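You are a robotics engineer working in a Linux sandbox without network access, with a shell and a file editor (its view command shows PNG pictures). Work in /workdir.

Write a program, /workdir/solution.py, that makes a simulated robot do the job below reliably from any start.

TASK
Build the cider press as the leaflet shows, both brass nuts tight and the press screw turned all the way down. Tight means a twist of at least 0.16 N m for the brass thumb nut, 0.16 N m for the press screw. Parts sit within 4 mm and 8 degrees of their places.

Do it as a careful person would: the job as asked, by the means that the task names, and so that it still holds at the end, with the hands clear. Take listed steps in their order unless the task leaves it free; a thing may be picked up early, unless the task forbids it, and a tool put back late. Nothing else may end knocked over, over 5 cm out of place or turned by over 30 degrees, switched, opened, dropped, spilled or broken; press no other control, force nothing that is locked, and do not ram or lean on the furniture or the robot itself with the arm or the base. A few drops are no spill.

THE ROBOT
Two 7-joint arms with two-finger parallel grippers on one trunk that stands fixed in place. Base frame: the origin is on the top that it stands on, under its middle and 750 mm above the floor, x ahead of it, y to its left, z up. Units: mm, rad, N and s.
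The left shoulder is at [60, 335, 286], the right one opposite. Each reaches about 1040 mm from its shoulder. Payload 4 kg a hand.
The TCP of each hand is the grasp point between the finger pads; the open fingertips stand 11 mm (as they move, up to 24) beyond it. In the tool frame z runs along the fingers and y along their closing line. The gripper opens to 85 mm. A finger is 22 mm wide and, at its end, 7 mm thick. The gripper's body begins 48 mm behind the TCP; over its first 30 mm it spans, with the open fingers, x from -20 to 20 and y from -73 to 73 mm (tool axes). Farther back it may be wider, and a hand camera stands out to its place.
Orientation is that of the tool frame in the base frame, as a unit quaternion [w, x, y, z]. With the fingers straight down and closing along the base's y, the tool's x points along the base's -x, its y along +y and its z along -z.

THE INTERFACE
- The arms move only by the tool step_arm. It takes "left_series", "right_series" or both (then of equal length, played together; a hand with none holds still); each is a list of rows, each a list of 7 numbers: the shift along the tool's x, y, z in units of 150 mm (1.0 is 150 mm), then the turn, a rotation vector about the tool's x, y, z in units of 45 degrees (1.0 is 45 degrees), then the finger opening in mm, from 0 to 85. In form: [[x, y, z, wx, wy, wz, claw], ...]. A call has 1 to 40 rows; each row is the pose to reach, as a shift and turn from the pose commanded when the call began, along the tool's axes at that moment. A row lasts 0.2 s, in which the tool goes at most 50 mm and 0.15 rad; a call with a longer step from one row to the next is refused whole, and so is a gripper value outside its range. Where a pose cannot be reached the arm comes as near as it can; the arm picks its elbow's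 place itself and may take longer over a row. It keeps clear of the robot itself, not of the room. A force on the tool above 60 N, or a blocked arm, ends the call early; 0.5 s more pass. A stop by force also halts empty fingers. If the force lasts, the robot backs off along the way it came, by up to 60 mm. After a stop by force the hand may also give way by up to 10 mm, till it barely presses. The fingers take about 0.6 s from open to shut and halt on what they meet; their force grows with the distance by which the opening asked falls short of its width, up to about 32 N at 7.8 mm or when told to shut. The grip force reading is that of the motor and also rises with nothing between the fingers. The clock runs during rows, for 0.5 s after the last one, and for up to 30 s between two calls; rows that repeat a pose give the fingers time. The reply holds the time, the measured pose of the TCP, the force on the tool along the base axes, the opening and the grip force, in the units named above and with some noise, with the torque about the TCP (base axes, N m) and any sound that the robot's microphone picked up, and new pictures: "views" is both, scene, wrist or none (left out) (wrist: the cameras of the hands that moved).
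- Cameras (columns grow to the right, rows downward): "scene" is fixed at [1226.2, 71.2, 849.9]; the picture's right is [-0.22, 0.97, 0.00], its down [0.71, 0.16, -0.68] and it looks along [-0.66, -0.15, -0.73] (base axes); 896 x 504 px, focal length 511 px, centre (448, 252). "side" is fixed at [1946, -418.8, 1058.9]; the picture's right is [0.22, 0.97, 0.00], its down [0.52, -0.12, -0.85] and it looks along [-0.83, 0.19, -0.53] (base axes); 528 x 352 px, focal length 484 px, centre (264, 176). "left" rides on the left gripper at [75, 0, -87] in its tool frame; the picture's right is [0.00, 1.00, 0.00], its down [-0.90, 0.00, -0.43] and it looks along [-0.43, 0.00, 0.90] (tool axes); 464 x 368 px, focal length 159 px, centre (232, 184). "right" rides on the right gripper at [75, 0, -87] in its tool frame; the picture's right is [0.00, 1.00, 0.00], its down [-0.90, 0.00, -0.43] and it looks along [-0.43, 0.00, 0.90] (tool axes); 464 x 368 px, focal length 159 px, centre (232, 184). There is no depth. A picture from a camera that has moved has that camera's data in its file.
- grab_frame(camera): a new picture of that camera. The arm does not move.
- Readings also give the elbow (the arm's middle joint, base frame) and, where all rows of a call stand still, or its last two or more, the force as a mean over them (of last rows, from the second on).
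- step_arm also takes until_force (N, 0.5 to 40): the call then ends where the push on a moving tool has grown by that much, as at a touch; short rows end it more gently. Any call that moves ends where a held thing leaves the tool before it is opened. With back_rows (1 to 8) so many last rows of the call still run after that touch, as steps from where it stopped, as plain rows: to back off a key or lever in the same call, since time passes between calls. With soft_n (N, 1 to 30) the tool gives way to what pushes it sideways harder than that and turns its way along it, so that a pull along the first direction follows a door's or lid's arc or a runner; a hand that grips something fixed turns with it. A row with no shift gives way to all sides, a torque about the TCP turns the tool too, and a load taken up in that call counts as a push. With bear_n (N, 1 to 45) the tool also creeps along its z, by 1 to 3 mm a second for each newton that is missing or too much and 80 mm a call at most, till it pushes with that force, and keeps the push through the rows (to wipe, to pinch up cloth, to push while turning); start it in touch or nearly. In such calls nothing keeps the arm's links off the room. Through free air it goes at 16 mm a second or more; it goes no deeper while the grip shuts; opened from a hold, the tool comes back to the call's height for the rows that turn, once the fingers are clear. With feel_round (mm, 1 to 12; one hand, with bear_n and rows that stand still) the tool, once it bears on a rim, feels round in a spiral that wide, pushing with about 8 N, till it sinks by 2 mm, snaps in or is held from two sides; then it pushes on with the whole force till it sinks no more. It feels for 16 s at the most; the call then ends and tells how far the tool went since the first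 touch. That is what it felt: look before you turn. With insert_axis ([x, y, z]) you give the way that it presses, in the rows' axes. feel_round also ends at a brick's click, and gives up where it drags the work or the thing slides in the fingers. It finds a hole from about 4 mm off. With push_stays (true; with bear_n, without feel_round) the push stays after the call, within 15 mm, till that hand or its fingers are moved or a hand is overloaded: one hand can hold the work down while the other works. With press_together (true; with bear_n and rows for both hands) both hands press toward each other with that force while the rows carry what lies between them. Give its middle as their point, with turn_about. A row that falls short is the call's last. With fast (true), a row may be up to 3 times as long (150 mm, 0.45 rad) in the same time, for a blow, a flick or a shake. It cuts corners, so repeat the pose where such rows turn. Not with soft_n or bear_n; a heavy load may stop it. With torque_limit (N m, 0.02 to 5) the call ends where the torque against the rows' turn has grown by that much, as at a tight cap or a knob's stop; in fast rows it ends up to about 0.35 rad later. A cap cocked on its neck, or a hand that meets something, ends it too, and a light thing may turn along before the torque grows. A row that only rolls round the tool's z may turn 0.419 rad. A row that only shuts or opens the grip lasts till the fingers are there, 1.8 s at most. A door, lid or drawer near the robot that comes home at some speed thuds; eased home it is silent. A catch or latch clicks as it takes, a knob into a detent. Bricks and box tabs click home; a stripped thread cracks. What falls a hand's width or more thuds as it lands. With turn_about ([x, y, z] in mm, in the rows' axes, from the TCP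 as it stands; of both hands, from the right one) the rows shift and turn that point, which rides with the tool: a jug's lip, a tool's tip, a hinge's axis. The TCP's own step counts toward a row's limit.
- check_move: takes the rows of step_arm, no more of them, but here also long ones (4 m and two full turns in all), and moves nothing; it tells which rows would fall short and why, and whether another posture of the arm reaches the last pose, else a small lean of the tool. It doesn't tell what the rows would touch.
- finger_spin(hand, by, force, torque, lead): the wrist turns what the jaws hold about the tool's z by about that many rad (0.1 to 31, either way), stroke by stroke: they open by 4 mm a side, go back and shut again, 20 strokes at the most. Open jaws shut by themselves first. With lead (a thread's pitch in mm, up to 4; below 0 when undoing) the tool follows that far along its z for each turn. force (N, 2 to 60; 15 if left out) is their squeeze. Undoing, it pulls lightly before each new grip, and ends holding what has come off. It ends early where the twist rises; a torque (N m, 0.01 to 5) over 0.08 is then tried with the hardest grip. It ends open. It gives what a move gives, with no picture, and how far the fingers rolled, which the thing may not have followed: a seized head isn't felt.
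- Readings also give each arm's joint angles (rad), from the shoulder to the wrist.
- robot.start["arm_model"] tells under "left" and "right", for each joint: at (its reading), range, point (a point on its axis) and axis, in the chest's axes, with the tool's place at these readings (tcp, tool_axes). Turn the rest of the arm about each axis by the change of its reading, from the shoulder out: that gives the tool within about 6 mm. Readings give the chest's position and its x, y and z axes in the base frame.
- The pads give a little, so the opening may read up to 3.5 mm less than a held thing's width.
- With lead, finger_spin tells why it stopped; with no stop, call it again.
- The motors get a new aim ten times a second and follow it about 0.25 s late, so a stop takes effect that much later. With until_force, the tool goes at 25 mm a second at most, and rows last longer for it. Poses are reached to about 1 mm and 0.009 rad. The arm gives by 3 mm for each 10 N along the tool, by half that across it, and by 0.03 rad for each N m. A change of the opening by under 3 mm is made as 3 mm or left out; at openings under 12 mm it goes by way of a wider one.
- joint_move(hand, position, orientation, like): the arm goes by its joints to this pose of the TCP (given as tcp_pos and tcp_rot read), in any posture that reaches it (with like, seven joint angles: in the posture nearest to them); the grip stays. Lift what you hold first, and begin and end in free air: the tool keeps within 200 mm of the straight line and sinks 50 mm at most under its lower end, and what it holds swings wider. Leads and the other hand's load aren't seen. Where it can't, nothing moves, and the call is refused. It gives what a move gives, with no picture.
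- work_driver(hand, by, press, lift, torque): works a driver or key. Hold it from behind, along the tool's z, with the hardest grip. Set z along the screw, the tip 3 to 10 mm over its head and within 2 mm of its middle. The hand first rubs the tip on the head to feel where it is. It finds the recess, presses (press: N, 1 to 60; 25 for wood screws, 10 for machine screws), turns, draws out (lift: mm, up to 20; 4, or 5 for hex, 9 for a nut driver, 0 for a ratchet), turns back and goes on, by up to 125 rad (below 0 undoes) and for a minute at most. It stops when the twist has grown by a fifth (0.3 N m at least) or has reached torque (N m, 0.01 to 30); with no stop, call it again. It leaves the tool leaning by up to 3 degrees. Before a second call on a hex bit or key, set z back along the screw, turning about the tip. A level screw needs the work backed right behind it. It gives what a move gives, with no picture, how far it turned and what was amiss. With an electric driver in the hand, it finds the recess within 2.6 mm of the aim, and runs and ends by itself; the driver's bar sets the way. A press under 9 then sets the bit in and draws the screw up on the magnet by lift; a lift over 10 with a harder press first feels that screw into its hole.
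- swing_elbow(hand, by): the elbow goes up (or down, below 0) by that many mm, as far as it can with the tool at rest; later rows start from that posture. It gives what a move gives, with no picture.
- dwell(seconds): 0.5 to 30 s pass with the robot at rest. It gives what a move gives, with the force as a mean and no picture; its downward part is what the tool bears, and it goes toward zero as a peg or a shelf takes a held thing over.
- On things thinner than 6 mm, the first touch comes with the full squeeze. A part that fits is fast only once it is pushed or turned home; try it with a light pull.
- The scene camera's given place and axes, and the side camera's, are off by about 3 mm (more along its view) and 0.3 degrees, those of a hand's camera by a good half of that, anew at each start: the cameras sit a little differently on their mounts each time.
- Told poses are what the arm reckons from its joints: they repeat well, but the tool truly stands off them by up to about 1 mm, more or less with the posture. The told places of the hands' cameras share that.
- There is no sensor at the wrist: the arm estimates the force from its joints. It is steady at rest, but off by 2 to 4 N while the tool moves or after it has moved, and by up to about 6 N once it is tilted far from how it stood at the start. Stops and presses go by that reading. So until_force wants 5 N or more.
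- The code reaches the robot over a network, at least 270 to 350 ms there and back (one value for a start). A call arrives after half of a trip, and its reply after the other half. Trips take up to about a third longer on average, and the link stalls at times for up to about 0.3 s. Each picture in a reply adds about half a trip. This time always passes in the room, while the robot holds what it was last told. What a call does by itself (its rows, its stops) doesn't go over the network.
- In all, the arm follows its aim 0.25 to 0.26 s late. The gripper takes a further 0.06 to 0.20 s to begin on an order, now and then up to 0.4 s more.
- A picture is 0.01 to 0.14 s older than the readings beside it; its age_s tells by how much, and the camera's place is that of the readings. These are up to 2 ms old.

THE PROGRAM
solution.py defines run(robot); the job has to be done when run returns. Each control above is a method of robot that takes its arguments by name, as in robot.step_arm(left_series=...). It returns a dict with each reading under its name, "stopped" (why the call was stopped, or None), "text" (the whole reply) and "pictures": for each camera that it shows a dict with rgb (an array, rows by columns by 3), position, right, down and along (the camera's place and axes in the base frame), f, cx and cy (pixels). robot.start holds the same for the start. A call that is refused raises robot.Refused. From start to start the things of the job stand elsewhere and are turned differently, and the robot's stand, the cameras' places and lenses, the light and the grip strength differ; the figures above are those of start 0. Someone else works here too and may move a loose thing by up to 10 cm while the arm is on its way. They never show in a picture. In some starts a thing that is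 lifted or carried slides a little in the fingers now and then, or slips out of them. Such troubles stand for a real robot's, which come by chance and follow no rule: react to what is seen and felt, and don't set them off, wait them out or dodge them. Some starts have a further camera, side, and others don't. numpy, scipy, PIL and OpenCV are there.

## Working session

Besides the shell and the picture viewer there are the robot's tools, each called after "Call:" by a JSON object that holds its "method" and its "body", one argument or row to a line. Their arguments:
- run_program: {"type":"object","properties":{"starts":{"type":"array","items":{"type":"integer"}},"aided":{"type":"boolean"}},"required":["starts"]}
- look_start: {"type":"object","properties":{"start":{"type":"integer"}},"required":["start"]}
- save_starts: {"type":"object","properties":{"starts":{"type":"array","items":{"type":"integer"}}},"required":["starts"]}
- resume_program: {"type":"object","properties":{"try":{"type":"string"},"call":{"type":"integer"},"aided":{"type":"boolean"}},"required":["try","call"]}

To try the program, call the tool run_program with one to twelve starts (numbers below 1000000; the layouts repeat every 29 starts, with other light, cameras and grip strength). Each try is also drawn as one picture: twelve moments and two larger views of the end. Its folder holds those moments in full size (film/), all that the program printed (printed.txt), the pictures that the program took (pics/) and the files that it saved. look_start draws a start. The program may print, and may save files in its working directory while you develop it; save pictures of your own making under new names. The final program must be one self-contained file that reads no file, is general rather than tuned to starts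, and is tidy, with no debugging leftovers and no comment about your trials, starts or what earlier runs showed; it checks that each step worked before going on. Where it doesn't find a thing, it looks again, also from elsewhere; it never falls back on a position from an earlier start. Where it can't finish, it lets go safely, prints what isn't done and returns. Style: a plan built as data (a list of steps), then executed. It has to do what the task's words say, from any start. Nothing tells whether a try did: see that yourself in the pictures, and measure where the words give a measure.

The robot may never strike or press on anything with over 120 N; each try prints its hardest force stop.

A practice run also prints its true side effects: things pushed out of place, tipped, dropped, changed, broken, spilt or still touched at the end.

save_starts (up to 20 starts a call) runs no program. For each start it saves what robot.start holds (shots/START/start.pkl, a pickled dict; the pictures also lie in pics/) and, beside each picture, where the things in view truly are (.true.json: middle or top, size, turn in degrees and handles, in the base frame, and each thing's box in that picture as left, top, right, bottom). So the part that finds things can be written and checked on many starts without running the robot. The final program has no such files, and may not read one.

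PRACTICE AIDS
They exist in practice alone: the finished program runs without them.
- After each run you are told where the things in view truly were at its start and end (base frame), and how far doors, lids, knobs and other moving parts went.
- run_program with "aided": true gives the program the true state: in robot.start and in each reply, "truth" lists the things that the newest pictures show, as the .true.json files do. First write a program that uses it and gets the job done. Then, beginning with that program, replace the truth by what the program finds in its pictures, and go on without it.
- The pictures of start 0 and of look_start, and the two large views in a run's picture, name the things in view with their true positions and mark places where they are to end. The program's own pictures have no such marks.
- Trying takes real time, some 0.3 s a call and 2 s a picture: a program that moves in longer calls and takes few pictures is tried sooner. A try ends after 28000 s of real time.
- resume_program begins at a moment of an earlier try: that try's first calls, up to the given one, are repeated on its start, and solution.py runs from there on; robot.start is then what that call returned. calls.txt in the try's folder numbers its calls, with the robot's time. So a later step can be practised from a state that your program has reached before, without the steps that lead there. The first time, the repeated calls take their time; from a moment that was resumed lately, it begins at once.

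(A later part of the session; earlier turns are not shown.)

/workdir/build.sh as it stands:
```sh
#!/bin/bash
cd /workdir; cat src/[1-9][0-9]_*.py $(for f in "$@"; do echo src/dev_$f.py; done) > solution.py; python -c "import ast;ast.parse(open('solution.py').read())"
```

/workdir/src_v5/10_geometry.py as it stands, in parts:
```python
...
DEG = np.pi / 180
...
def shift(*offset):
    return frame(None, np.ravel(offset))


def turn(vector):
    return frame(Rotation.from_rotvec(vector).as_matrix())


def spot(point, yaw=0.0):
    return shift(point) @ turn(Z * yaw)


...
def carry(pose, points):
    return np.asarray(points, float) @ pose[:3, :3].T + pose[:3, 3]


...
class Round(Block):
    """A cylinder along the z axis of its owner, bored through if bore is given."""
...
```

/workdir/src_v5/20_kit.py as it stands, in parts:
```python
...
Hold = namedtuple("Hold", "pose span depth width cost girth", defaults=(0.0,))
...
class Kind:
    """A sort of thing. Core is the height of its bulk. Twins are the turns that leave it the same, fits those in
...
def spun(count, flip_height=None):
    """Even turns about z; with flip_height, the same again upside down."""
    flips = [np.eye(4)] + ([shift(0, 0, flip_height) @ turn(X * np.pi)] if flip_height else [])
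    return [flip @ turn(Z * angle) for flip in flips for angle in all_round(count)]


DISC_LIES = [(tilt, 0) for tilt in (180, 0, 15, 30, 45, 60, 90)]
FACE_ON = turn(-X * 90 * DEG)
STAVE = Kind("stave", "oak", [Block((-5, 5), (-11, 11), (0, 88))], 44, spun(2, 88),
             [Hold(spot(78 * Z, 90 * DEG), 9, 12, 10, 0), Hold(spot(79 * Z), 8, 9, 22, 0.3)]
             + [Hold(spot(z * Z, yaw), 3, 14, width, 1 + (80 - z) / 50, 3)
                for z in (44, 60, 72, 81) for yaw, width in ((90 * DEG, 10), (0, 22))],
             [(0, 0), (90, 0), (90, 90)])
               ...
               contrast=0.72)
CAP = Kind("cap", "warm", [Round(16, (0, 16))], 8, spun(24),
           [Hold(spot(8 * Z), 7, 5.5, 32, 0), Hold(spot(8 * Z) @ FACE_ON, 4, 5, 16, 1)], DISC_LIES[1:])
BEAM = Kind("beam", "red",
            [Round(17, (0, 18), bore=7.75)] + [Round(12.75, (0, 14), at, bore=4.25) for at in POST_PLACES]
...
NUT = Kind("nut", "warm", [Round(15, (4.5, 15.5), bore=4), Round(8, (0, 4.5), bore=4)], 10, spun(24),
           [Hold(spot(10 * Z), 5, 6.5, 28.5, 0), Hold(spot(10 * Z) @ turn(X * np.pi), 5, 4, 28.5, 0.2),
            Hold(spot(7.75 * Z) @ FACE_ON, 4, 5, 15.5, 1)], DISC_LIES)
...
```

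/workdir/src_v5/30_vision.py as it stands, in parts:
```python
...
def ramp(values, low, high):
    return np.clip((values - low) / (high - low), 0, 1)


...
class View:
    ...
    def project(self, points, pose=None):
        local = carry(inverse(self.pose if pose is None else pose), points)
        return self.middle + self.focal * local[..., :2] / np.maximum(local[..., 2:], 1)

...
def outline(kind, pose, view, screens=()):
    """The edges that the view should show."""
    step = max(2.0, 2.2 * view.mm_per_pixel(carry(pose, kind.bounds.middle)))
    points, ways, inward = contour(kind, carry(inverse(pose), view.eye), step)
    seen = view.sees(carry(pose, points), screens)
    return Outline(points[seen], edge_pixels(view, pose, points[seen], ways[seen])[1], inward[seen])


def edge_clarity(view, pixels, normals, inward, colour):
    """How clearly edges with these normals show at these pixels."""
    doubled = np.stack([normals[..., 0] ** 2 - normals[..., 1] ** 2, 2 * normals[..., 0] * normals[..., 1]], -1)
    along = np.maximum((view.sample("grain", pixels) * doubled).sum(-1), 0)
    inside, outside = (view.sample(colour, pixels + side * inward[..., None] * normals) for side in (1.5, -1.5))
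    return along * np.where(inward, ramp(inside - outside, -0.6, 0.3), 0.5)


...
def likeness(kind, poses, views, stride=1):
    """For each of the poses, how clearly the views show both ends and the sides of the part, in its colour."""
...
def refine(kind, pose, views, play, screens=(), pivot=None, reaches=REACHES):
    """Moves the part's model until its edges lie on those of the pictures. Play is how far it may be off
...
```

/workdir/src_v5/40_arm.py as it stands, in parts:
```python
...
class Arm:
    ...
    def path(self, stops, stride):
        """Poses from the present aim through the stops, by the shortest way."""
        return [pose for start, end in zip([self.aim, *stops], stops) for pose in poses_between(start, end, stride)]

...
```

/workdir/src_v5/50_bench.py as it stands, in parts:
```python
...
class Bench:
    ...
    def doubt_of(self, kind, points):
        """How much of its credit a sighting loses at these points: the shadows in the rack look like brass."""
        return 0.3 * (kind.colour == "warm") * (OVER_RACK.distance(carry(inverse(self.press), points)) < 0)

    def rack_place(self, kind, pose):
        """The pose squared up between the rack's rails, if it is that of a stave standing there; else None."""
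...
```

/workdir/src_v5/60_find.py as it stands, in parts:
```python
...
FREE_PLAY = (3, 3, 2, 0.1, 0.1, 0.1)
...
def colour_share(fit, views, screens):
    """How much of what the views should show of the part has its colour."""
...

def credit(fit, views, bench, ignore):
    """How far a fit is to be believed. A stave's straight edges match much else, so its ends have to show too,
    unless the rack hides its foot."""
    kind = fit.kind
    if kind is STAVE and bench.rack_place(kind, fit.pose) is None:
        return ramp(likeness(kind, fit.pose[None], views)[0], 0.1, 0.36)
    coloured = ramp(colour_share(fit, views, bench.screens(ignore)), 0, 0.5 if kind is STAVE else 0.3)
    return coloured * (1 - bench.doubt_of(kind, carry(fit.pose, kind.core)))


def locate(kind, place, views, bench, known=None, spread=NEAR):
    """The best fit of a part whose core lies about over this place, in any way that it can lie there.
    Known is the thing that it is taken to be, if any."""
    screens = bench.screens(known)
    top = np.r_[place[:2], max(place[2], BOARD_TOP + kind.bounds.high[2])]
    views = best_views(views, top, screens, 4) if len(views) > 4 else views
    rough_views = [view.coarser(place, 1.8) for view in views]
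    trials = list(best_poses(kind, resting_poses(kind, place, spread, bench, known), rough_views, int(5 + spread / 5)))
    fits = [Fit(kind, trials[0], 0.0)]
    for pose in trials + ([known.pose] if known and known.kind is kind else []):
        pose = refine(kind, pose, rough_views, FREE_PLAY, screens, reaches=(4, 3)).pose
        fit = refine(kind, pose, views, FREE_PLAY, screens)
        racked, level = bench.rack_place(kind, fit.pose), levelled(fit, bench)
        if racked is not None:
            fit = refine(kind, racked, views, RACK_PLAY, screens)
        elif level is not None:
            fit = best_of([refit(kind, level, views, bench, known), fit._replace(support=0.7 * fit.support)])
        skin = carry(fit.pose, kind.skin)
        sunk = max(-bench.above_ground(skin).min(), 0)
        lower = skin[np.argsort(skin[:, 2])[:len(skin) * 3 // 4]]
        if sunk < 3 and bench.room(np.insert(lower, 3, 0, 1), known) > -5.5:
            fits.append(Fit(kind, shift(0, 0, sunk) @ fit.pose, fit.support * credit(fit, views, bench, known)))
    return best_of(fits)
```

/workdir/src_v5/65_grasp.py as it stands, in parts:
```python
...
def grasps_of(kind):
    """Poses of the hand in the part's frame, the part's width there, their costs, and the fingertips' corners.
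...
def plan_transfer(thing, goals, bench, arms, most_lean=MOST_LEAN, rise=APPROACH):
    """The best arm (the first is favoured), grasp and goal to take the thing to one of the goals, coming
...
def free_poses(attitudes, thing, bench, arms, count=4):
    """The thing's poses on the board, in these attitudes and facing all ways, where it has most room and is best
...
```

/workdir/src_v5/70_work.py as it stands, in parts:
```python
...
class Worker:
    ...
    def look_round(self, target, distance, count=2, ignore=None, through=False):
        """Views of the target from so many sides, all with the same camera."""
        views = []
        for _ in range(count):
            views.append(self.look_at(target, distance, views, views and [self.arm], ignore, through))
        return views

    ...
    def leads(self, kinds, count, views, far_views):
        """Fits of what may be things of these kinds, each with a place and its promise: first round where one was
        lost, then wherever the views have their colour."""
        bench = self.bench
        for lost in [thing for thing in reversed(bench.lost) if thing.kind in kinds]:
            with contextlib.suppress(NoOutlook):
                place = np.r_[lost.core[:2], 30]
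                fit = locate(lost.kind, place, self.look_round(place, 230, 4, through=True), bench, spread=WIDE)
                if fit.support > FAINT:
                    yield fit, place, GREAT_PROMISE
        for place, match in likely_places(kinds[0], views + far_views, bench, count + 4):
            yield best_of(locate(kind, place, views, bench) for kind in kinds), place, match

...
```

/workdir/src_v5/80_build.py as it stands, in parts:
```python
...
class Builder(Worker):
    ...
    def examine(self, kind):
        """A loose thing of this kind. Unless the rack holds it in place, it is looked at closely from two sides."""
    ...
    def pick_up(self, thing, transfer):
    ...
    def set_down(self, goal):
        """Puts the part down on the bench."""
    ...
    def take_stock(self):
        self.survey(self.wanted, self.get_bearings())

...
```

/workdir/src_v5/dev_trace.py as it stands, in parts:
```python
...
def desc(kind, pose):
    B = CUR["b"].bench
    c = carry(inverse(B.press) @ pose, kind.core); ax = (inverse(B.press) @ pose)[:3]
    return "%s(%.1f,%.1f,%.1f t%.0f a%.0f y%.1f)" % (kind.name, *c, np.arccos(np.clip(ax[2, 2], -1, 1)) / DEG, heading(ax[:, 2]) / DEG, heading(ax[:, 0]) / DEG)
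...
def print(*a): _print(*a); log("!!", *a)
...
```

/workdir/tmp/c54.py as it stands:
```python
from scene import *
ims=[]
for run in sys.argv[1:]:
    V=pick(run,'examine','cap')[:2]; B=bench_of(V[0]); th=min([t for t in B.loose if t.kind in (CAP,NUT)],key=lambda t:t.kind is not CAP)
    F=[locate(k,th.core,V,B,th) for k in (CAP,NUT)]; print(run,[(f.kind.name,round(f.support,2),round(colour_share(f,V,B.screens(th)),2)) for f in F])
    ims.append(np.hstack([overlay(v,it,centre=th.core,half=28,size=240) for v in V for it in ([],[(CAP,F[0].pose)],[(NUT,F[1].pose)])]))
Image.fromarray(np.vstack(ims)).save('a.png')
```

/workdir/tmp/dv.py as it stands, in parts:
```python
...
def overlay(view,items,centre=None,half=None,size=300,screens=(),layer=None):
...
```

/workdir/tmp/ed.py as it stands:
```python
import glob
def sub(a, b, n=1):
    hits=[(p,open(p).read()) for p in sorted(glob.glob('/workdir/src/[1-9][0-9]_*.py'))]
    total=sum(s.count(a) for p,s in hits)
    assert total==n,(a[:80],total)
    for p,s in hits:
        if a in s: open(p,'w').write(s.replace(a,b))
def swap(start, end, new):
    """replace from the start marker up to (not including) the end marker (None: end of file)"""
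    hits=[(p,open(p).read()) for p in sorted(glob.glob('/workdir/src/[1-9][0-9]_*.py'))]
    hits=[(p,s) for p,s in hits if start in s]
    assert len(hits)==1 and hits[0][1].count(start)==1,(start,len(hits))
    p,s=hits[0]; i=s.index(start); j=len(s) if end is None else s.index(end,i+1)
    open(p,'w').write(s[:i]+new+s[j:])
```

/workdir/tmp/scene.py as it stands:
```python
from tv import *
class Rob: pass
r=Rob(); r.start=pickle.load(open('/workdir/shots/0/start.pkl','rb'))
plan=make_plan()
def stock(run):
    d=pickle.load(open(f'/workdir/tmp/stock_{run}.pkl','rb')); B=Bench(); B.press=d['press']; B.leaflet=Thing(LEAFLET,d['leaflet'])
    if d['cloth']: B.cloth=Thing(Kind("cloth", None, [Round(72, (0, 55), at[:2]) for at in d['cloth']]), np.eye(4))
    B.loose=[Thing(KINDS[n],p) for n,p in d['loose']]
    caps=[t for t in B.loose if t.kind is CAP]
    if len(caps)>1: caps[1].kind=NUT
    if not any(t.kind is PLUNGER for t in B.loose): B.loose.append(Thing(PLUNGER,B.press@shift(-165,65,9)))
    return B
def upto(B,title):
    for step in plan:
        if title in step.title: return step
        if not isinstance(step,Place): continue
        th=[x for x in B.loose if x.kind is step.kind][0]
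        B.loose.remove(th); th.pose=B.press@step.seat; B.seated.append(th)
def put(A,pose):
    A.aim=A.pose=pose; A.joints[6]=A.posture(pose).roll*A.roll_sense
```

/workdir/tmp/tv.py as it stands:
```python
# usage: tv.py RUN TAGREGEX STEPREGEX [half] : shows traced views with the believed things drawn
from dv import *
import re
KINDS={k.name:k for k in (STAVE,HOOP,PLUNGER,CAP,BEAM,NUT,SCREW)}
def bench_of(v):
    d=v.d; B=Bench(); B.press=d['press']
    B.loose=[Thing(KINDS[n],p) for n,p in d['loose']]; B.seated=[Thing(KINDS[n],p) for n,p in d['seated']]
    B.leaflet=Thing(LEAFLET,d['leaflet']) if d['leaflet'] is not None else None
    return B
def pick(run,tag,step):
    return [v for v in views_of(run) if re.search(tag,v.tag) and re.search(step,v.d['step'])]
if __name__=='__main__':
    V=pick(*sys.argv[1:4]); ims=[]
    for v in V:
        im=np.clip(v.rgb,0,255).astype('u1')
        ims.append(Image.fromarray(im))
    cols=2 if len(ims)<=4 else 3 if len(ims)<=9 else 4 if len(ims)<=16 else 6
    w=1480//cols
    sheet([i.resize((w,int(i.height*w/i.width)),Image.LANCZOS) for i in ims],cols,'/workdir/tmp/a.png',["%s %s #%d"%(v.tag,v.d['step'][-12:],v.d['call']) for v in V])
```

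```bash
cd /workdir && python - <<'EOF'
import sys; sys.path.insert(0,'tmp')
from ed import *
sub("bench, count + 4):", "bench, count + 8):")
swap("def credit(fit, views, bench, ignore):", "def locate(", '''def hole_clarity(fit, views, screens):
    """How clearly the views show the hole in a nut; 1 if they cannot see it."""
    values = []
    for view in views:
        edges = outline(NUT, fit.pose, view, screens)
        points, normals, inward = (part[np.hypot(*edges.points[:, :2].T) < 5] for part in edges)
        values.extend(2 * edge_clarity(view, view.project(carry(fit.pose, points)), normals, 0 * inward, NUT.colour))
    return np.mean(values or 1)


def credit(fit, views, bench, ignore):
    """How far a fit is to be believed. A stave's straight edges match much else, so its ends have to show too,
    unless the rack hides its foot. A nut is told from the cap by its hole."""
    kind, screens = fit.kind, bench.screens(ignore)
    if kind is STAVE and bench.rack_place(kind, fit.pose) is None:
        return ramp(likeness(kind, fit.pose[None], views)[0], 0.1, 0.36)
    coloured = ramp(colour_share(fit, views, screens), 0, 0.5 if kind is STAVE else 0.3)
    pierced = ramp(hole_clarity(fit, views, screens), -0.35, 0.3) if kind is NUT else 1.0
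    return coloured * pierced * (1 - bench.doubt_of(kind, carry(fit.pose, kind.core)))


''')
EOF
awk 'length>120' src/[1-9]*.py
cat > src/dev_flip.py <<'EOF'

def lay(b, kind, attitudes):
    thing = b.examine(kind)
    goals = np.array([pose @ twin for pose in free_poses(attitudes, thing, b.bench, b.arms) for twin in kind.twins])
    tr = plan_transfer(thing, goals, b.bench, b.ready_arms)
    b.pick_up(thing, tr); b.set_down(tr.goal)
    return b.bench.loose[0]
def trial(b):
    from PIL import Image
    b.take_stock()
    thing = lay(b, CAP, CAP.on_side)
    V = b.look_round(thing.core, 130, 5, ignore=thing)
    goals = np.array([pose @ twin for pose in free_poses([shift(0, 0, 16) @ turn(X * np.pi)], thing, b.bench, b.arms) for twin in CAP.twins])
    CAP.holds.append(Hold(spot(8 * Z) @ turn(X * np.pi), 7, 5.5, 32, 0.2)); grasps_of.cache_clear()
    tr = plan_transfer(thing, goals, b.bench, b.ready_arms)
    if tr:
        b.pick_up(thing, tr); b.set_down(tr.goal); thing = b.bench.loose[0]
        V += b.look_round(thing.core, 130, 3, ignore=thing)
EOF
./build.sh common trace flip; cd tmp; OMP_NUM_THREADS=1 python c54.py 032_start54 031_start53; sed -n 110,214p ../src/10_geometry.py
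```

```text
032_start54 [('cap', np.float64(0.39), np.float64(0.42)), ('nut', np.float64(0.2), np.float64(0.54))]
031_start53 [('cap', np.float64(0.53), np.float64(0.45)), ('nut', np.float64(0.23), np.float64(0.52))]

def plane_grid(xs, ys):
    return np.stack(np.meshgrid(xs, ys, [0.0], indexing="ij"), -1)[:, :, 0]


def slab_span(start, way, low, high):
    """Where rays enter and leave the layer between two values of a coordinate."""
    way = np.where(np.abs(way) < 1e-9, 1e-9, way)
    a, b = (low - start) / way, (high - start) / way
    return np.minimum(a, b), np.maximum(a, b)


class Block:
    """A box along the axes of its owner."""

    def __init__(self, x, y, z):
        self.low, self.high = np.sort(np.array([x, y, z], float)).T
        self.middle, self.half = (self.low + self.high) / 2, (self.high - self.low) / 2

    def within(self, other, gap):
        return np.all(np.abs(self.middle - other.middle) < self.half + other.half + gap)

    def distance(self, points):
        out = np.abs(points - self.middle) - self.half
        return np.linalg.norm(np.maximum(out, 0), axis=-1) + np.minimum(out.max(-1), 0)

    def hides(self, points, eye, margin):
        enter, leave = slab_span(points, eye - points, self.low - margin, self.high + margin)
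        return np.maximum(enter.max(1), 0) < np.minimum(leave.min(1), 1)

    def edges(self, eye, step):
        """Points on the edges, and the edges' directions there."""
        for axis in range(3):
            run = spaced(self.low[axis], self.high[axis], step)
            for corner in itertools.product((-1, 1), repeat=2):
                points = np.tile(self.middle + np.insert(corner, axis, 0) * self.half, (len(run), 1))
                points[:, axis] = run
                yield points, np.tile(np.eye(3)[axis], (len(run), 1))

    def skin(self, step):
        ticks = [np.linspace(a, b, int((b - a) / step) + 2) for a, b in zip(self.low, self.high)]
        points = np.stack(np.meshgrid(*ticks), -1).reshape(-1, 3)
        return points[self.distance(points) > -1e-6]


class Round(Block):
    """A cylinder along the z axis of its owner, bored through if bore is given."""

    def __init__(self, radius, z, at=(0, 0), bore=0.0):
        super().__init__((at[0] - radius, at[0] + radius), (at[1] - radius, at[1] + radius), z)
        self.radius, self.bore, self.z = radius, bore, z
        self.foot = np.array([at[0], at[1], 0.0])

    def distance(self, points):
        local = points - self.foot
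        out = np.hypot(local[..., 0], local[..., 1])
        side = np.maximum(out - self.radius, self.bore - out) if self.bore else out - self.radius
        end = np.maximum(self.z[0] - local[..., 2], local[..., 2] - self.z[1])
        return np.hypot(np.maximum(side, 0), np.maximum(end, 0)) + np.minimum(np.maximum(side, end), 0)

    def hides(self, points, eye, margin):
        start, way = points - self.foot, eye - points
        square = (way[:, :2] ** 2).sum(1) + 1e-9
        nearest = -(start[:, :2] * way[:, :2]).sum(1) / square
        miss = (start[:, :2] ** 2).sum(1) - nearest ** 2 * square
        outer, inner = (np.sqrt(np.maximum(r ** 2 - miss, 0) / square)
                        for r in (self.radius + margin, max(self.bore - margin, 0) if self.bore else 0))
        enter, leave = slab_span(start[:, 2], way[:, 2], self.z[0] - margin, self.z[1] + margin)
        enter = np.maximum(np.maximum(enter, nearest - outer), 0)
        leave = np.minimum(np.minimum(leave, nearest + outer), 1)
        return (enter < leave) & ((enter < nearest - inner) | (leave > nearest + inner))

    def edges(self, eye, step):
        """Points on the rims and on the two outlines seen from the eye, and the directions there."""
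        for radius, z in itertools.product(filter(None, (self.radius, self.bore)), self.z):
            angles = spaced(0, 2 * np.pi, min(step / radius, 0.5))
            yield self.foot + circle(radius, angles, z), circle(1, angles + np.pi / 2)
        toward = eye - self.foot
        if np.hypot(*toward[:2]) > self.radius:
            run = spaced(*self.z, step)[:, None] * Z
            for side in (-1, 1):
                angle = heading(toward) + side * np.arccos(self.radius / np.hypot(*toward[:2]))
                yield self.foot + circle(self.radius, angle) + run, np.tile(Z, (len(run), 1))

    def skin(self, step):
        heights = np.linspace(*self.z, int((self.z[1] - self.z[0]) / step) + 2)
        rings = [(self.radius, z) for z in heights]
        rings += itertools.product(spaced(self.bore, self.radius, step), self.z)
        return self.foot + np.concatenate([circle(r, spaced(0, 2 * np.pi, min(step / r, 1)), z) for r, z in rings])


def distance_to(solids, points):
    return np.min([solid.distance(points) for solid in solids], 0)


def hidden_by(solids, points, eye, margin):
    return np.any([solid.hides(points, eye, margin) for solid in solids], 0)


def bounds_of(solids):
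    return Block(*zip(np.min([solid.low for solid in solids], 0), np.max([solid.high for solid in solids], 0)))


def skin_of(solids, step):
    return np.concatenate([solid.skin(step) for solid in solids])
```

Call:
{"method": "run_program", "body": {
  "starts": [22,31]
}}

```text
start 22: the program ran to its end; ended at 284 s after 106 calls; force stops 0; side effects: none; picture: runs/033_start22/film.png
truly, at the start (base frame, mm): oak stave middle [283.0, -233.0, 53.0], turned 45.0 degrees; oak stave middle [313.0, -204.0, 53.0], turned 45.0 degrees; oak stave middle [342.0, -174.0, 53.0], turned 45.0 degrees; oak stave middle [372.0, -144.0, 53.0], turned 45.0 degrees; oak stave middle [240.0, -191.0, 53.0], turned 45.0 degrees; oak stave middle [270.0, -161.0, 53.0], turned 45.0 degrees; oak stave middle [300.0, -132.0, 53.0], turned 45.0 degrees; oak stave middle [330.0, -102.0, 53.0], turned 45.0 degrees; oak stave middle [198.0, -148.0, 53.0], turned 45.0 degrees; oak stave middle [228.0, -119.0, 53.0], turned 45.0 degrees; oak stave middle [257.0, -89.0, 53.0], turned 45.0 degrees; oak stave middle [287.0, -59.0, 53.0], turned 45.0 degrees; iron hoop middle [635.0, 305.0, 17.0], turned 45.0 degrees; oak plunger middle [322.0, 11.0, 53.0], turned 45.0 degrees; thrust cap middle [672.0, 105.0, 17.0], turned 1.0 degrees; press beam middle [716.0, 225.0, 18.0], turned 45.0 degrees
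truly, at the end (base frame, mm): oak stave middle [283.0, -233.0, 53.0], turned 45.0 degrees; oak stave middle [313.0, -204.0, 53.0], turned 45.0 degrees; oak stave middle [342.0, -174.0, 53.0], turned 45.0 degrees; oak stave middle [372.0, -144.0, 53.0], turned 45.0 degrees; oak stave middle [240.0, -191.0, 53.0], turned 45.0 degrees; oak stave middle [270.0, -161.0, 53.0], turned 45.0 degrees; oak stave middle [300.0, -132.0, 53.0], turned 45.0 degrees; oak stave middle [330.0, -102.0, 53.0], turned 45.0 degrees; oak stave middle [198.0, -148.0, 53.0], turned 45.0 degrees; oak stave middle [228.0, -119.0, 53.0], turned 45.0 degrees; oak stave middle [257.0, -89.0, 53.0], turned 45.0 degrees; oak stave middle [287.0, -59.0, 53.0], turned 45.0 degrees; iron hoop middle [635.0, 305.0, 17.0], turned 45.0 degrees; oak plunger middle [322.0, 11.0, 53.0], turned 45.0 degrees; thrust cap middle [508.0, 236.0, 25.0], turned -13.0 degrees; press beam middle [781.0, 212.0, 18.0], turned 46.0 degrees
Not done: set stave 1; set stave 2

start 31: the program ran to its end; ended at 276 s after 101 calls; force stops 0; side effects: none; picture: runs/033_start31/film.png
truly, at the start (base frame, mm): oak stave middle [283.0, -304.0, 53.0], turned 45.0 degrees; oak stave middle [313.0, -274.0, 53.0], turned 45.0 degrees; oak stave middle [342.0, -245.0, 53.0], turned 45.0 degrees; oak stave middle [372.0, -215.0, 53.0], turned 45.0 degrees; oak stave middle [241.0, -262.0, 53.0], turned 45.0 degrees; oak stave middle [270.0, -232.0, 53.0], turned 45.0 degrees; oak stave middle [300.0, -202.0, 53.0], turned 45.0 degrees; oak stave middle [330.0, -172.0, 53.0], turned 45.0 degrees; oak stave middle [198.0, -219.0, 53.0], turned 45.0 degrees; oak stave middle [228.0, -189.0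, 53.0], turned 45.0 degrees; oak stave middle [257.0, -160.0, 53.0], turned 45.0 degrees; oak stave middle [287.0, -130.0, 53.0], turned 45.0 degrees; iron hoop middle [635.0, 235.0, 17.0], turned 45.0 degrees; oak plunger middle [322.0, -60.0, 53.0], turned 45.0 degrees; thrust cap middle [674.0, -33.0, 14.0], turned -143.0 degrees; press beam middle [716.0, 154.0, 18.0], turned 45.0 degrees
truly, at the end (base frame, mm): oak stave middle [283.0, -304.0, 53.0], turned 45.0 degrees; oak stave middle [313.0, -274.0, 53.0], turned 45.0 degrees; oak stave middle [342.0, -245.0, 53.0], turned 45.0 degrees; oak stave middle [372.0, -215.0, 53.0], turned 45.0 degrees; oak stave middle [241.0, -262.0, 53.0], turned 45.0 degrees; oak stave middle [270.0, -232.0, 53.0], turned 45.0 degrees; oak stave middle [300.0, -202.0, 53.0], turned 45.0 degrees; oak stave middle [330.0, -172.0, 53.0], turned 45.0 degrees; oak stave middle [198.0, -219.0, 53.0], turned 45.0 degrees; oak stave middle [228.0, -189.0, 53.0], turned 45.0 degrees; oak stave middle [257.0, -160.0, 53.0], turned 45.0 degrees; oak stave middle [287.0, -130.0, 53.0], turned 45.0 degrees; iron hoop middle [635.0, 235.0, 17.0], turned 45.0 degrees; oak plunger middle [322.0, -60.0, 53.0], turned 45.0 degrees; thrust cap middle [644.0, 235.0, 25.0], turned 102.0 degrees; press beam middle [716.0, 154.0, 18.0], turned 45.0 degrees
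Not done: set stave 1; set stave 2
```

```bash
cd /workdir; for s in 22 31; do grep -vE "^    off" runs/033_start$s/log.txt | cut -c1-170 | tail -28; echo; done; cd tmp; cat > f33.py <<'EOF'
from scene import *
ims=[]
for run in sys.argv[1:]:
    V=pick(run,'trial','.'); 
    ims.append(np.hstack([overlay(v,[],centre=bench_of(v).loose[0].core,half=50,size=280) for v in (V+V)[:5]]))
Image.fromarray(np.vstack(ims)).save('a.png')
EOF
OMP_NUM_THREADS=1 python f33.py 033_start22 033_start31
```

```text
FIT left [483.93  80.95   0.     0.     0.   782.09] [-0.84 -0.39  4.52  0.38 -1.91 -0.21]
FIT right [484.42  81.35   0.     0.     0.   785.48] [-0.59  2.05 -4.34  2.2   4.53 -2.2 ]
  locate leads 17 hoop(264.8,51.8,17.0 t0 a70 y-0.2) 0.58 7.1s
  locate leads 17 beam(264.4,-61.9,18.0 t0 a-3 y-0.1) 0.62 6.3s
  locate leads 17 plunger(-165.6,65.4,21.0 t0 a-74 y39.5) 0.70 7.5s
  locate leads 17 screw(-59.4,-165.1,24.6 t89 a-94 y-6.0) 0.42 8.9s
  locate leads 17 nut(426.7,-123.4,10.0 t0 a-17 y-26.6) 0.63 4.5s
  locate leads 17 cap(425.7,-122.0,15.7 t35 a139 y162.1) 0.43 3.9s
  locate leads 17 nut(142.4,-111.0,24.4 t85 a144 y-160.6) 0.30 3.6s
  locate leads 17 cap(148.4,-115.5,17.0 t0 a-85 y-84.7) 0.62 4.0s
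  locate leads 17 nut(330.0,-151.3,19.0 t0 a166 y63.7) 0.59 4.2s
  locate leads 17 cap(330.1,-151.2,17.0 t0 a-123 y90.0) 0.47 3.8s
STOCK 204s 12 nut(330.0,-151.3,19.0 t0 a166 y63.7) cap(148.4,-115.5,17.0 t0 a-85 y-84.7) nut(426.7,-123.4,10.0 t0 a-17 y-26.6) screw(-59.4,-165.1,24.6 t89 a-94 y-6.0) plu
  locate examine 2 nut(147.9,-116.7,19.0 t0 a-64 y150.9) 0.24 2.8s
  locate examine 2 cap(148.2,-116.7,17.0 t0 a-0 y-84.4) 0.54 2.0s
  plan left w32 tip [ 0.    4.5  10.54] lean 47/43 ease 1.00/1.00 -> cap(130.0,90.0,24.7 t90 a30 y-60.0) 8.9s
  take_hold cap sup 0.63 d [ 0.21 -0.71  0.22] [-0. -0.  0.] 1
  width 31.6
  see_load cap sup 0.32 d [1.56 0.02 0.02] [-0.    0.23 -0.  ] 1
  see_load cap sup 0.32 d [1.38 0.04 0.01] [-0.    0.18 -0.  ] 1
  feel touch [123.18  86.01  23.74] left 5.1 F [-1.4, 0.2, 0.9]
  plan none 0.6s 96
!! Not done: set stave 1; set stave 2
END #106 655s legs 65 lifts 6 max [ 37.49 999.     0.54   1.77   1.99] min [-2.45 80.74  0.01  0.62  0.01]
cpu 113s mem 475 MB

FIT left [484.27   9.69   0.     0.     0.   786.3 ] [-0.96  1.09 -1.13 -3.63 -1.93 -0.39]
FIT right [484.47  10.86   0.     0.     0.   783.44] [-1.12  2.78 -1.45 -1.65 -7.46  4.29]
  locate leads 17 hoop(264.0,51.5,17.0 t0 a42 y0.1) 0.56 6.0s
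  locate leads 17 beam(264.2,-62.0,18.0 t0 a-53 y-179.9) 0.59 7.3s
  locate leads 17 plunger(-166.0,64.7,21.0 t0 a-60 y-90.1) 0.59 7.1s
  locate leads 17 screw(-150.2,-145.2,33.9 t92 a108 y-158.3) 0.44 7.6s
  locate leads 17 nut(374.4,-118.0,19.0 t0 a-79 y90.1) 0.59 4.3s
  locate leads 17 cap(374.3,-117.3,17.0 t0 a111 y-59.2) 0.44 3.3s
  locate leads 17 nut(101.5,-165.1,15.0 t14 a-108 y-58.7) 0.30 4.0s
  locate leads 17 cap(101.7,-165.1,13.8 t24 a-91 y-53.6) 0.74 5.2s
  locate leads 17 nut(216.1,-127.9,19.0 t0 a54 y149.4) 0.61 4.6s
  locate leads 17 cap(215.7,-128.1,17.0 t0 a-17 y-179.9) 0.42 3.3s
STOCK 170s 12 nut(216.1,-127.9,19.0 t0 a54 y149.4) cap(101.7,-165.1,13.8 t24 a-91 y-53.6) nut(374.4,-118.0,19.0 t0 a-79 y90.1) screw(-150.2,-145.2,33.9 t92 a108 y-158.3) 
  locate examine 2 nut(99.8,-161.9,21.1 t50 a117 y135.3) 0.17 2.7s
  locate examine 2 cap(102.9,-164.6,14.0 t25 a-89 y-75.5) 0.67 2.3s
  plan right w32 tip [ 5.35 -1.43  8.1 ] lean 29/36 ease 0.99/1.00 -> cap(270.0,50.0,24.7 t90 a150 y-120.0) 5.3s
  take_hold cap sup 0.64 d [ 0.   -0.13 -0.  ] [ 0.21  0.01 -0.38] 1
  width 31.5
  see_load cap sup 0.44 d [-0.44 -0.    0.  ] [-0.    0.05 -0.  ] 1
  see_load cap sup 0.44 d [-0.48 -0.    0.  ] [-0.    0.06 -0.  ] 1
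  feel free [278.21  46.41  25.34] left 6.5 F [-0.4, 0.6, 3.7]
  plan none 0.2s 96
!! Not done: set stave 1; set stave 2
END #101 623s legs 63 lifts 3 max [ 46.46 999.     0.97   1.53   1.98] min [ -5.94 107.83   0.01   0.47   0.01]
cpu 109s mem 464 MB
```

View /workdir/tmp/a.png

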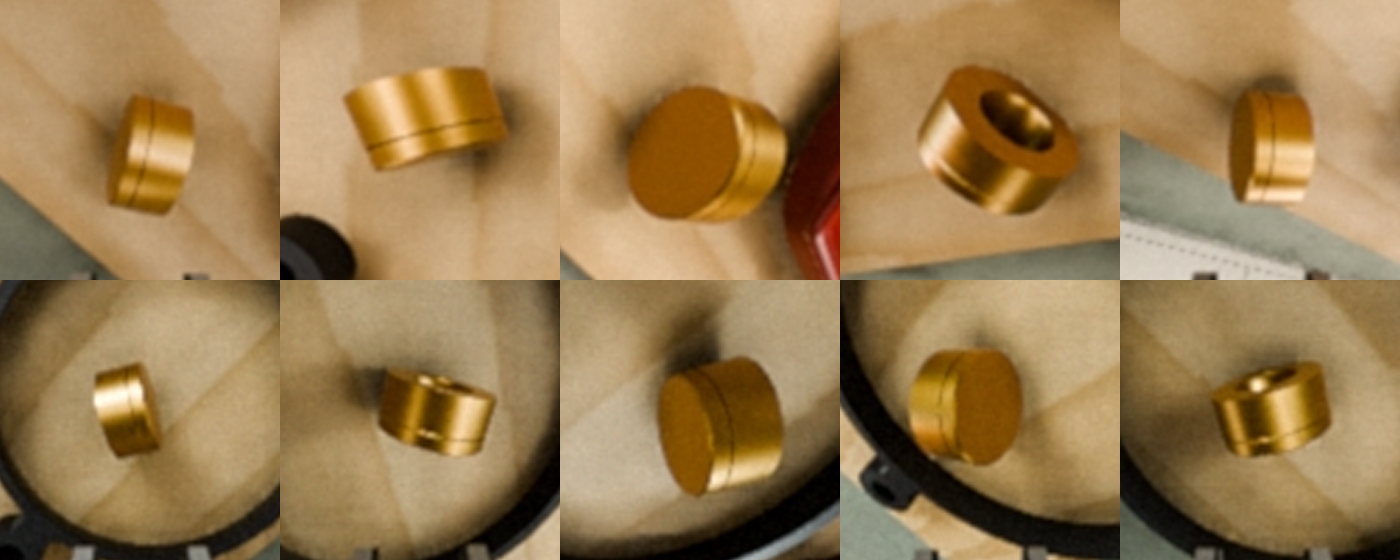

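```bash
cd /workdir && python - <<'EOF'
import sys; sys.path.insert(0,'tmp')
from ed import *
sub('''CAP = Kind("cap", "warm", [Round(16, (0, 16))], 8, spun(24),
           [Hold(spot(8 * Z), 7, 5.5, 32, 0), Hold(spot(8 * Z) @ FACE_ON, 4, 5, 16, 1)], DISC_LIES[1:])
''','''CAP = Kind("cap", "warm", [Round(16, (0, 10), bore=7.3), Round(16, (10, 16))], 8, spun(24),
           [Hold(spot(8 * Z), 7, 5.5, 32, 0), Hold(spot(8 * Z) @ OVER, 7, 5.5, 32, 0.2),
            Hold(spot(8 * Z) @ FACE_ON, 4, 5, 16, 1)], DISC_LIES)
''')
sub("FACE_ON = turn(-X * 90 * DEG)\n", "FACE_ON, OVER = turn(-X * 90 * DEG), turn(X * np.pi)\n")
sub("Hold(spot(10 * Z) @ turn(X * np.pi), 5, 4, 28.5, 0.2)", "Hold(spot(10 * Z) @ OVER, 5, 4, 28.5, 0.2)")
swap("def hole_clarity(", "def locate(", '''def hole_clarity(kind, pose, views, screens, unseen):
    """How clearly the views show the rim of the hole in a nut or cap; unseen if it is hidden from them."""
    values = []
    for view in views:
        edges = outline(kind, pose, view, screens)
        points, normals, inward = (part[np.hypot(*edges.points[:, :2].T) < kind.solids[0].bore + 1] for part in edges)
        values.extend(2 * edge_clarity(view, view.project(carry(pose, points)), normals, 0 * inward, kind.colour))
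    return np.mean(values or unseen)


def credit(fit, views, bench, ignore):
    """How far a fit is to be believed. A stave's straight edges match much else, so its ends have to show too,
    unless the rack hides its foot. A nut and the cap's two faces are told apart by their holes."""
    kind, screens = fit.kind, bench.screens(ignore)
    if kind is STAVE and bench.rack_place(kind, fit.pose) is None:
        return ramp(likeness(kind, fit.pose[None], views)[0], 0.1, 0.36)
    belief = ramp(colour_share(fit, views, screens), 0, 0.5 if kind is STAVE else 0.3)
    if kind in (NUT, CAP):
        belief *= ramp(hole_clarity(kind, fit.pose, views, screens, 1), -0.35, 0.3)
    if kind is CAP:
        belief *= ramp(hole_clarity(kind, fit.pose @ shift(2 * kind.core) @ OVER, views, screens, 0), 1.4, 0.2)
    return belief * (1 - bench.doubt_of(kind, carry(fit.pose, kind.core)))


''')
EOF
awk 'length>120' src/[1-9]*.py; cd tmp; cat > f34.py <<'EOF'
from scene import *
ims=[]
for run in sys.argv[1:]:
    V=pick(run,'trial','.'); B=bench_of(V[0]); th=B.loose[0]; true=th.pose.copy(); th.kind=NUT
    f=locate(CAP,th.core,V[1:],B,th); print(run,desc(B,f),f.support,'axis dot',f.pose[:3,2]@true[:3,2])
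    for r in (6.5,6.75,7,7.25,7.5,7.75,8):
        K=Kind('cap','warm',[Round(16,(0,10),bore=r),Round(16,(10,16))],8,spun(24)); g=refine(K,f.pose,V,FREE_PLAY)
        print('  r',r,round(g.support,3),round(hole_clarity(K,g.pose,V,[],1),2))
    for i,j in itertools.combinations(range(5),2):
        F=[locate(k,th.core,[V[i],V[j]],B,th) for k in (CAP,NUT)]
        print('  ',i,j,'cap %.2f dot %.2f nut %.2f'%(F[0].support,F[0].pose[:3,2]@true[:3,2],F[1].support),'own %.2f flipped %.2f'%(hole_clarity(CAP,f.pose,[V[i],V[j]],[],9),hole_clarity(CAP,f.pose@shift(16*Z)@OVER,[V[i],V[j]],[],9)))
    ims.append(np.hstack([overlay(v,[(CAP,f.pose)],centre=th.core,half=40,size=280) for v in (V+V)[:5]]))
Image.fromarray(np.vstack(ims)).save('a.png')
EOF
OMP_NUM_THREADS=1 python f34.py 033_start22 033_start31
```

```text
033_start22 cap(125.0,92.3,25.6 t83 a29 y29.9) 0.4977732132298876 axis dot 0.9931822755139927
  r 6.5 0.585 0.14
  r 6.75 0.585 0.17
  r 7 0.582 0.14
  r 7.25 0.581 0.22
  r 7.5 0.576 0.25
  r 7.75 0.582 0.37
  r 8 0.581 0.49
   0 1 cap 0.47 dot -0.99 nut 0.30 own 9.00 flipped 0.47
   0 2 cap 0.62 dot 0.99 nut 0.28 own 9.00 flipped 0.19
   0 3 cap 0.58 dot -0.99 nut 0.23 own 0.47 flipped 0.40
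   0 4 cap 0.55 dot 0.99 nut 0.32 own 9.00 flipped 0.31
   1 2 cap 0.53 dot 0.99 nut 0.30 own 9.00 flipped 0.25
   1 3 cap 0.54 dot -0.99 nut 0.29 own 0.47 flipped 0.54
   1 4 cap 0.45 dot -0.99 nut 0.21 own 9.00 flipped 0.37
   2 3 cap 0.50 dot 0.99 nut 0.31 own 0.47 flipped 0.01
   2 4 cap 0.61 dot 0.99 nut 0.21 own 9.00 flipped 0.12
   3 4 cap 0.46 dot -0.99 nut 0.26 own 0.47 flipped 0.23
033_start31 cap(270.9,44.8,25.8 t83 a150 y-164.1) 0.5243282202833476 axis dot 0.9931423004425227
  r 6.5 0.521 0.35
  r 6.75 0.512 0.35
  r 7 0.509 0.38
  r 7.25 0.512 0.4
  r 7.5 0.51 0.4
  r 7.75 0.511 0.43
  r 8 0.516 0.45
   0 1 cap 0.37 dot -0.99 nut 0.31 own 0.47 flipped 0.44
   0 2 cap 0.50 dot 0.99 nut 0.26 own 9.00 flipped 0.22
   0 3 cap 0.56 dot 0.99 nut 0.33 own 9.00 flipped 0.21
   0 4 cap 0.46 dot -0.99 nut 0.28 own 0.39 flipped 0.44
   1 2 cap 0.56 dot 0.99 nut 0.15 own 0.47 flipped 0.05
   1 3 cap 0.49 dot 0.99 nut 0.23 own 0.47 flipped 0.01
   1 4 cap 0.49 dot 0.99 nut 0.31 own 0.43 flipped 9.00
   2 3 cap 0.56 dot 0.99 nut 0.22 own 9.00 flipped 0.03
   2 4 cap 0.53 dot 0.99 nut 0.27 own 0.39 flipped 0.05
   3 4 cap 0.54 dot 0.99 nut 0.24 own 0.39 flipped 0.01
```

View /workdir/tmp/a.png

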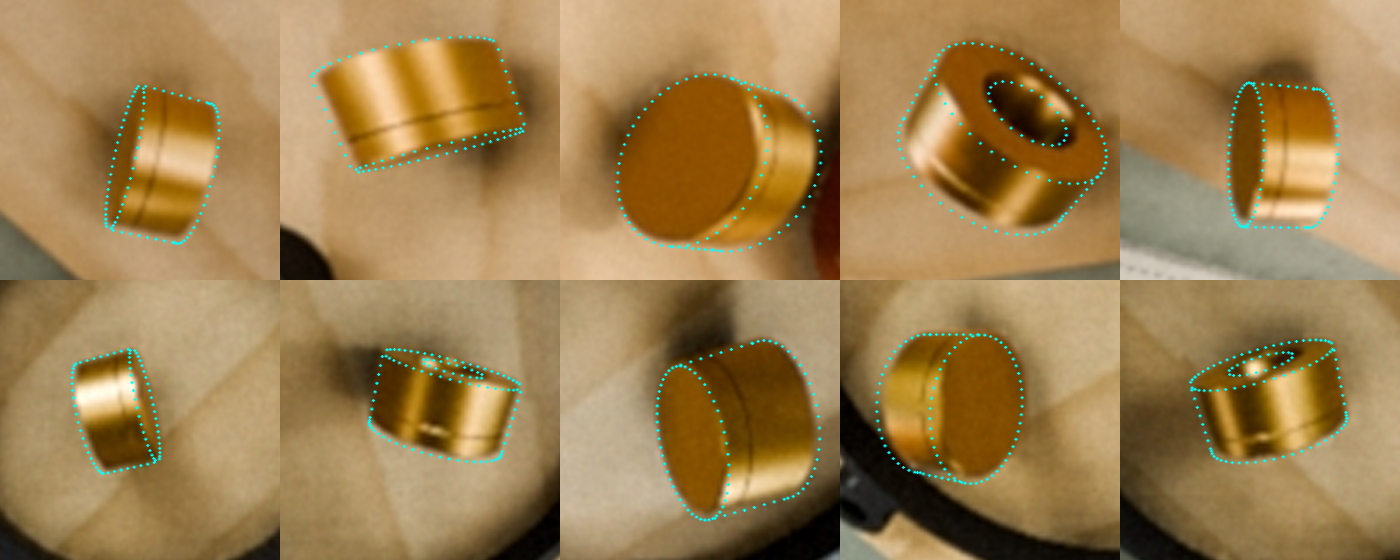

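```bash
cd /workdir && ls && cat build.sh && wc -l src/*.py && diff -r src src_v5 | head -200
```

```text
build.sh
old
pics
runs
shots
solution.py
src
src_v1
src_v2
src_v3
src_v4
src_v5
start0
tmp
#!/bin/bash
cd /workdir; cat src/[1-9][0-9]_*.py $(for f in "$@"; do echo src/dev_$f.py; done) > solution.py; python -c "import ast;ast.parse(open('solution.py').read())"
   214 src/10_geometry.py
   139 src/20_kit.py
   292 src/30_vision.py
   218 src/40_arm.py
   103 src/50_bench.py
   238 src/60_find.py
   156 src/65_grasp.py
   228 src/70_work.py
   312 src/80_build.py
    29 src/dev_common.py
    20 src/dev_drop.py
    25 src/dev_dropdata.py
    18 src/dev_flip.py
    20 src/dev_hold.py
    32 src/dev_kin.py
    10 src/dev_staves.py
    22 src/dev_survey.py
    94 src/dev_trace.py
  2170 total
diff -r src/20_kit.py src_v5/20_kit.py
104c104
< FACE_ON, OVER = turn(-X * 90 * DEG), turn(X * np.pi)
---
> FACE_ON = turn(-X * 90 * DEG)
118,120c118,119
< CAP = Kind("cap", "warm", [Round(16, (0, 10), bore=7.3), Round(16, (10, 16))], 8, spun(24),
<            [Hold(spot(8 * Z), 7, 5.5, 32, 0), Hold(spot(8 * Z) @ OVER, 7, 5.5, 32, 0.2),
<             Hold(spot(8 * Z) @ FACE_ON, 4, 5, 16, 1)], DISC_LIES)
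---
> CAP = Kind("cap", "warm", [Round(16, (0, 16))], 8, spun(24),
>            [Hold(spot(8 * Z), 7, 5.5, 32, 0), Hold(spot(8 * Z) @ FACE_ON, 4, 5, 16, 1)], DISC_LIES[1:])
126c125
<            [Hold(spot(10 * Z), 5, 6.5, 28.5, 0), Hold(spot(10 * Z) @ OVER, 5, 4, 28.5, 0.2),
---
>            [Hold(spot(10 * Z), 5, 6.5, 28.5, 0), Hold(spot(10 * Z) @ turn(X * np.pi), 5, 4, 28.5, 0.2),
diff -r src/60_find.py src_v5/60_find.py
192,201d191
< def hole_clarity(kind, pose, views, screens, unseen):
<     """How clearly the views show the rim of the hole in a nut or cap; unseen if it is hidden from them."""
<     values = []
<     for view in views:
<         edges = outline(kind, pose, view, screens)
<         points, normals, inward = (part[np.hypot(*edges.points[:, :2].T) < kind.solids[0].bore + 1] for part in edges)
<         values.extend(2 * edge_clarity(view, view.project(carry(pose, points)), normals, 0 * inward, kind.colour))
<     return np.mean(values or unseen)
< 
< 
204,205c194,195
<     unless the rack hides its foot. A nut and the cap's two faces are told apart by their holes."""
<     kind, screens = fit.kind, bench.screens(ignore)
---
>     unless the rack hides its foot."""
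>     kind = fit.kind
208,213c198,199
<     belief = ramp(colour_share(fit, views, screens), 0, 0.5 if kind is STAVE else 0.3)
<     if kind in (NUT, CAP):
<         belief *= ramp(hole_clarity(kind, fit.pose, views, screens, 1), -0.35, 0.3)
<     if kind is CAP:
<         belief *= ramp(hole_clarity(kind, fit.pose @ shift(2 * kind.core) @ OVER, views, screens, 0), 1.4, 0.2)
<     return belief * (1 - bench.doubt_of(kind, carry(fit.pose, kind.core)))
---
>     coloured = ramp(colour_share(fit, views, bench.screens(ignore)), 0, 0.5 if kind is STAVE else 0.3)
>     return coloured * (1 - bench.doubt_of(kind, carry(fit.pose, kind.core)))
diff -r src/70_work.py src_v5/70_work.py
177c177
<         for place, match in likely_places(kinds[0], views + far_views, bench, count + 8):
---
>         for place, match in likely_places(kinds[0], views + far_views, bench, count + 4):
Only in src: dev_flip.py
```

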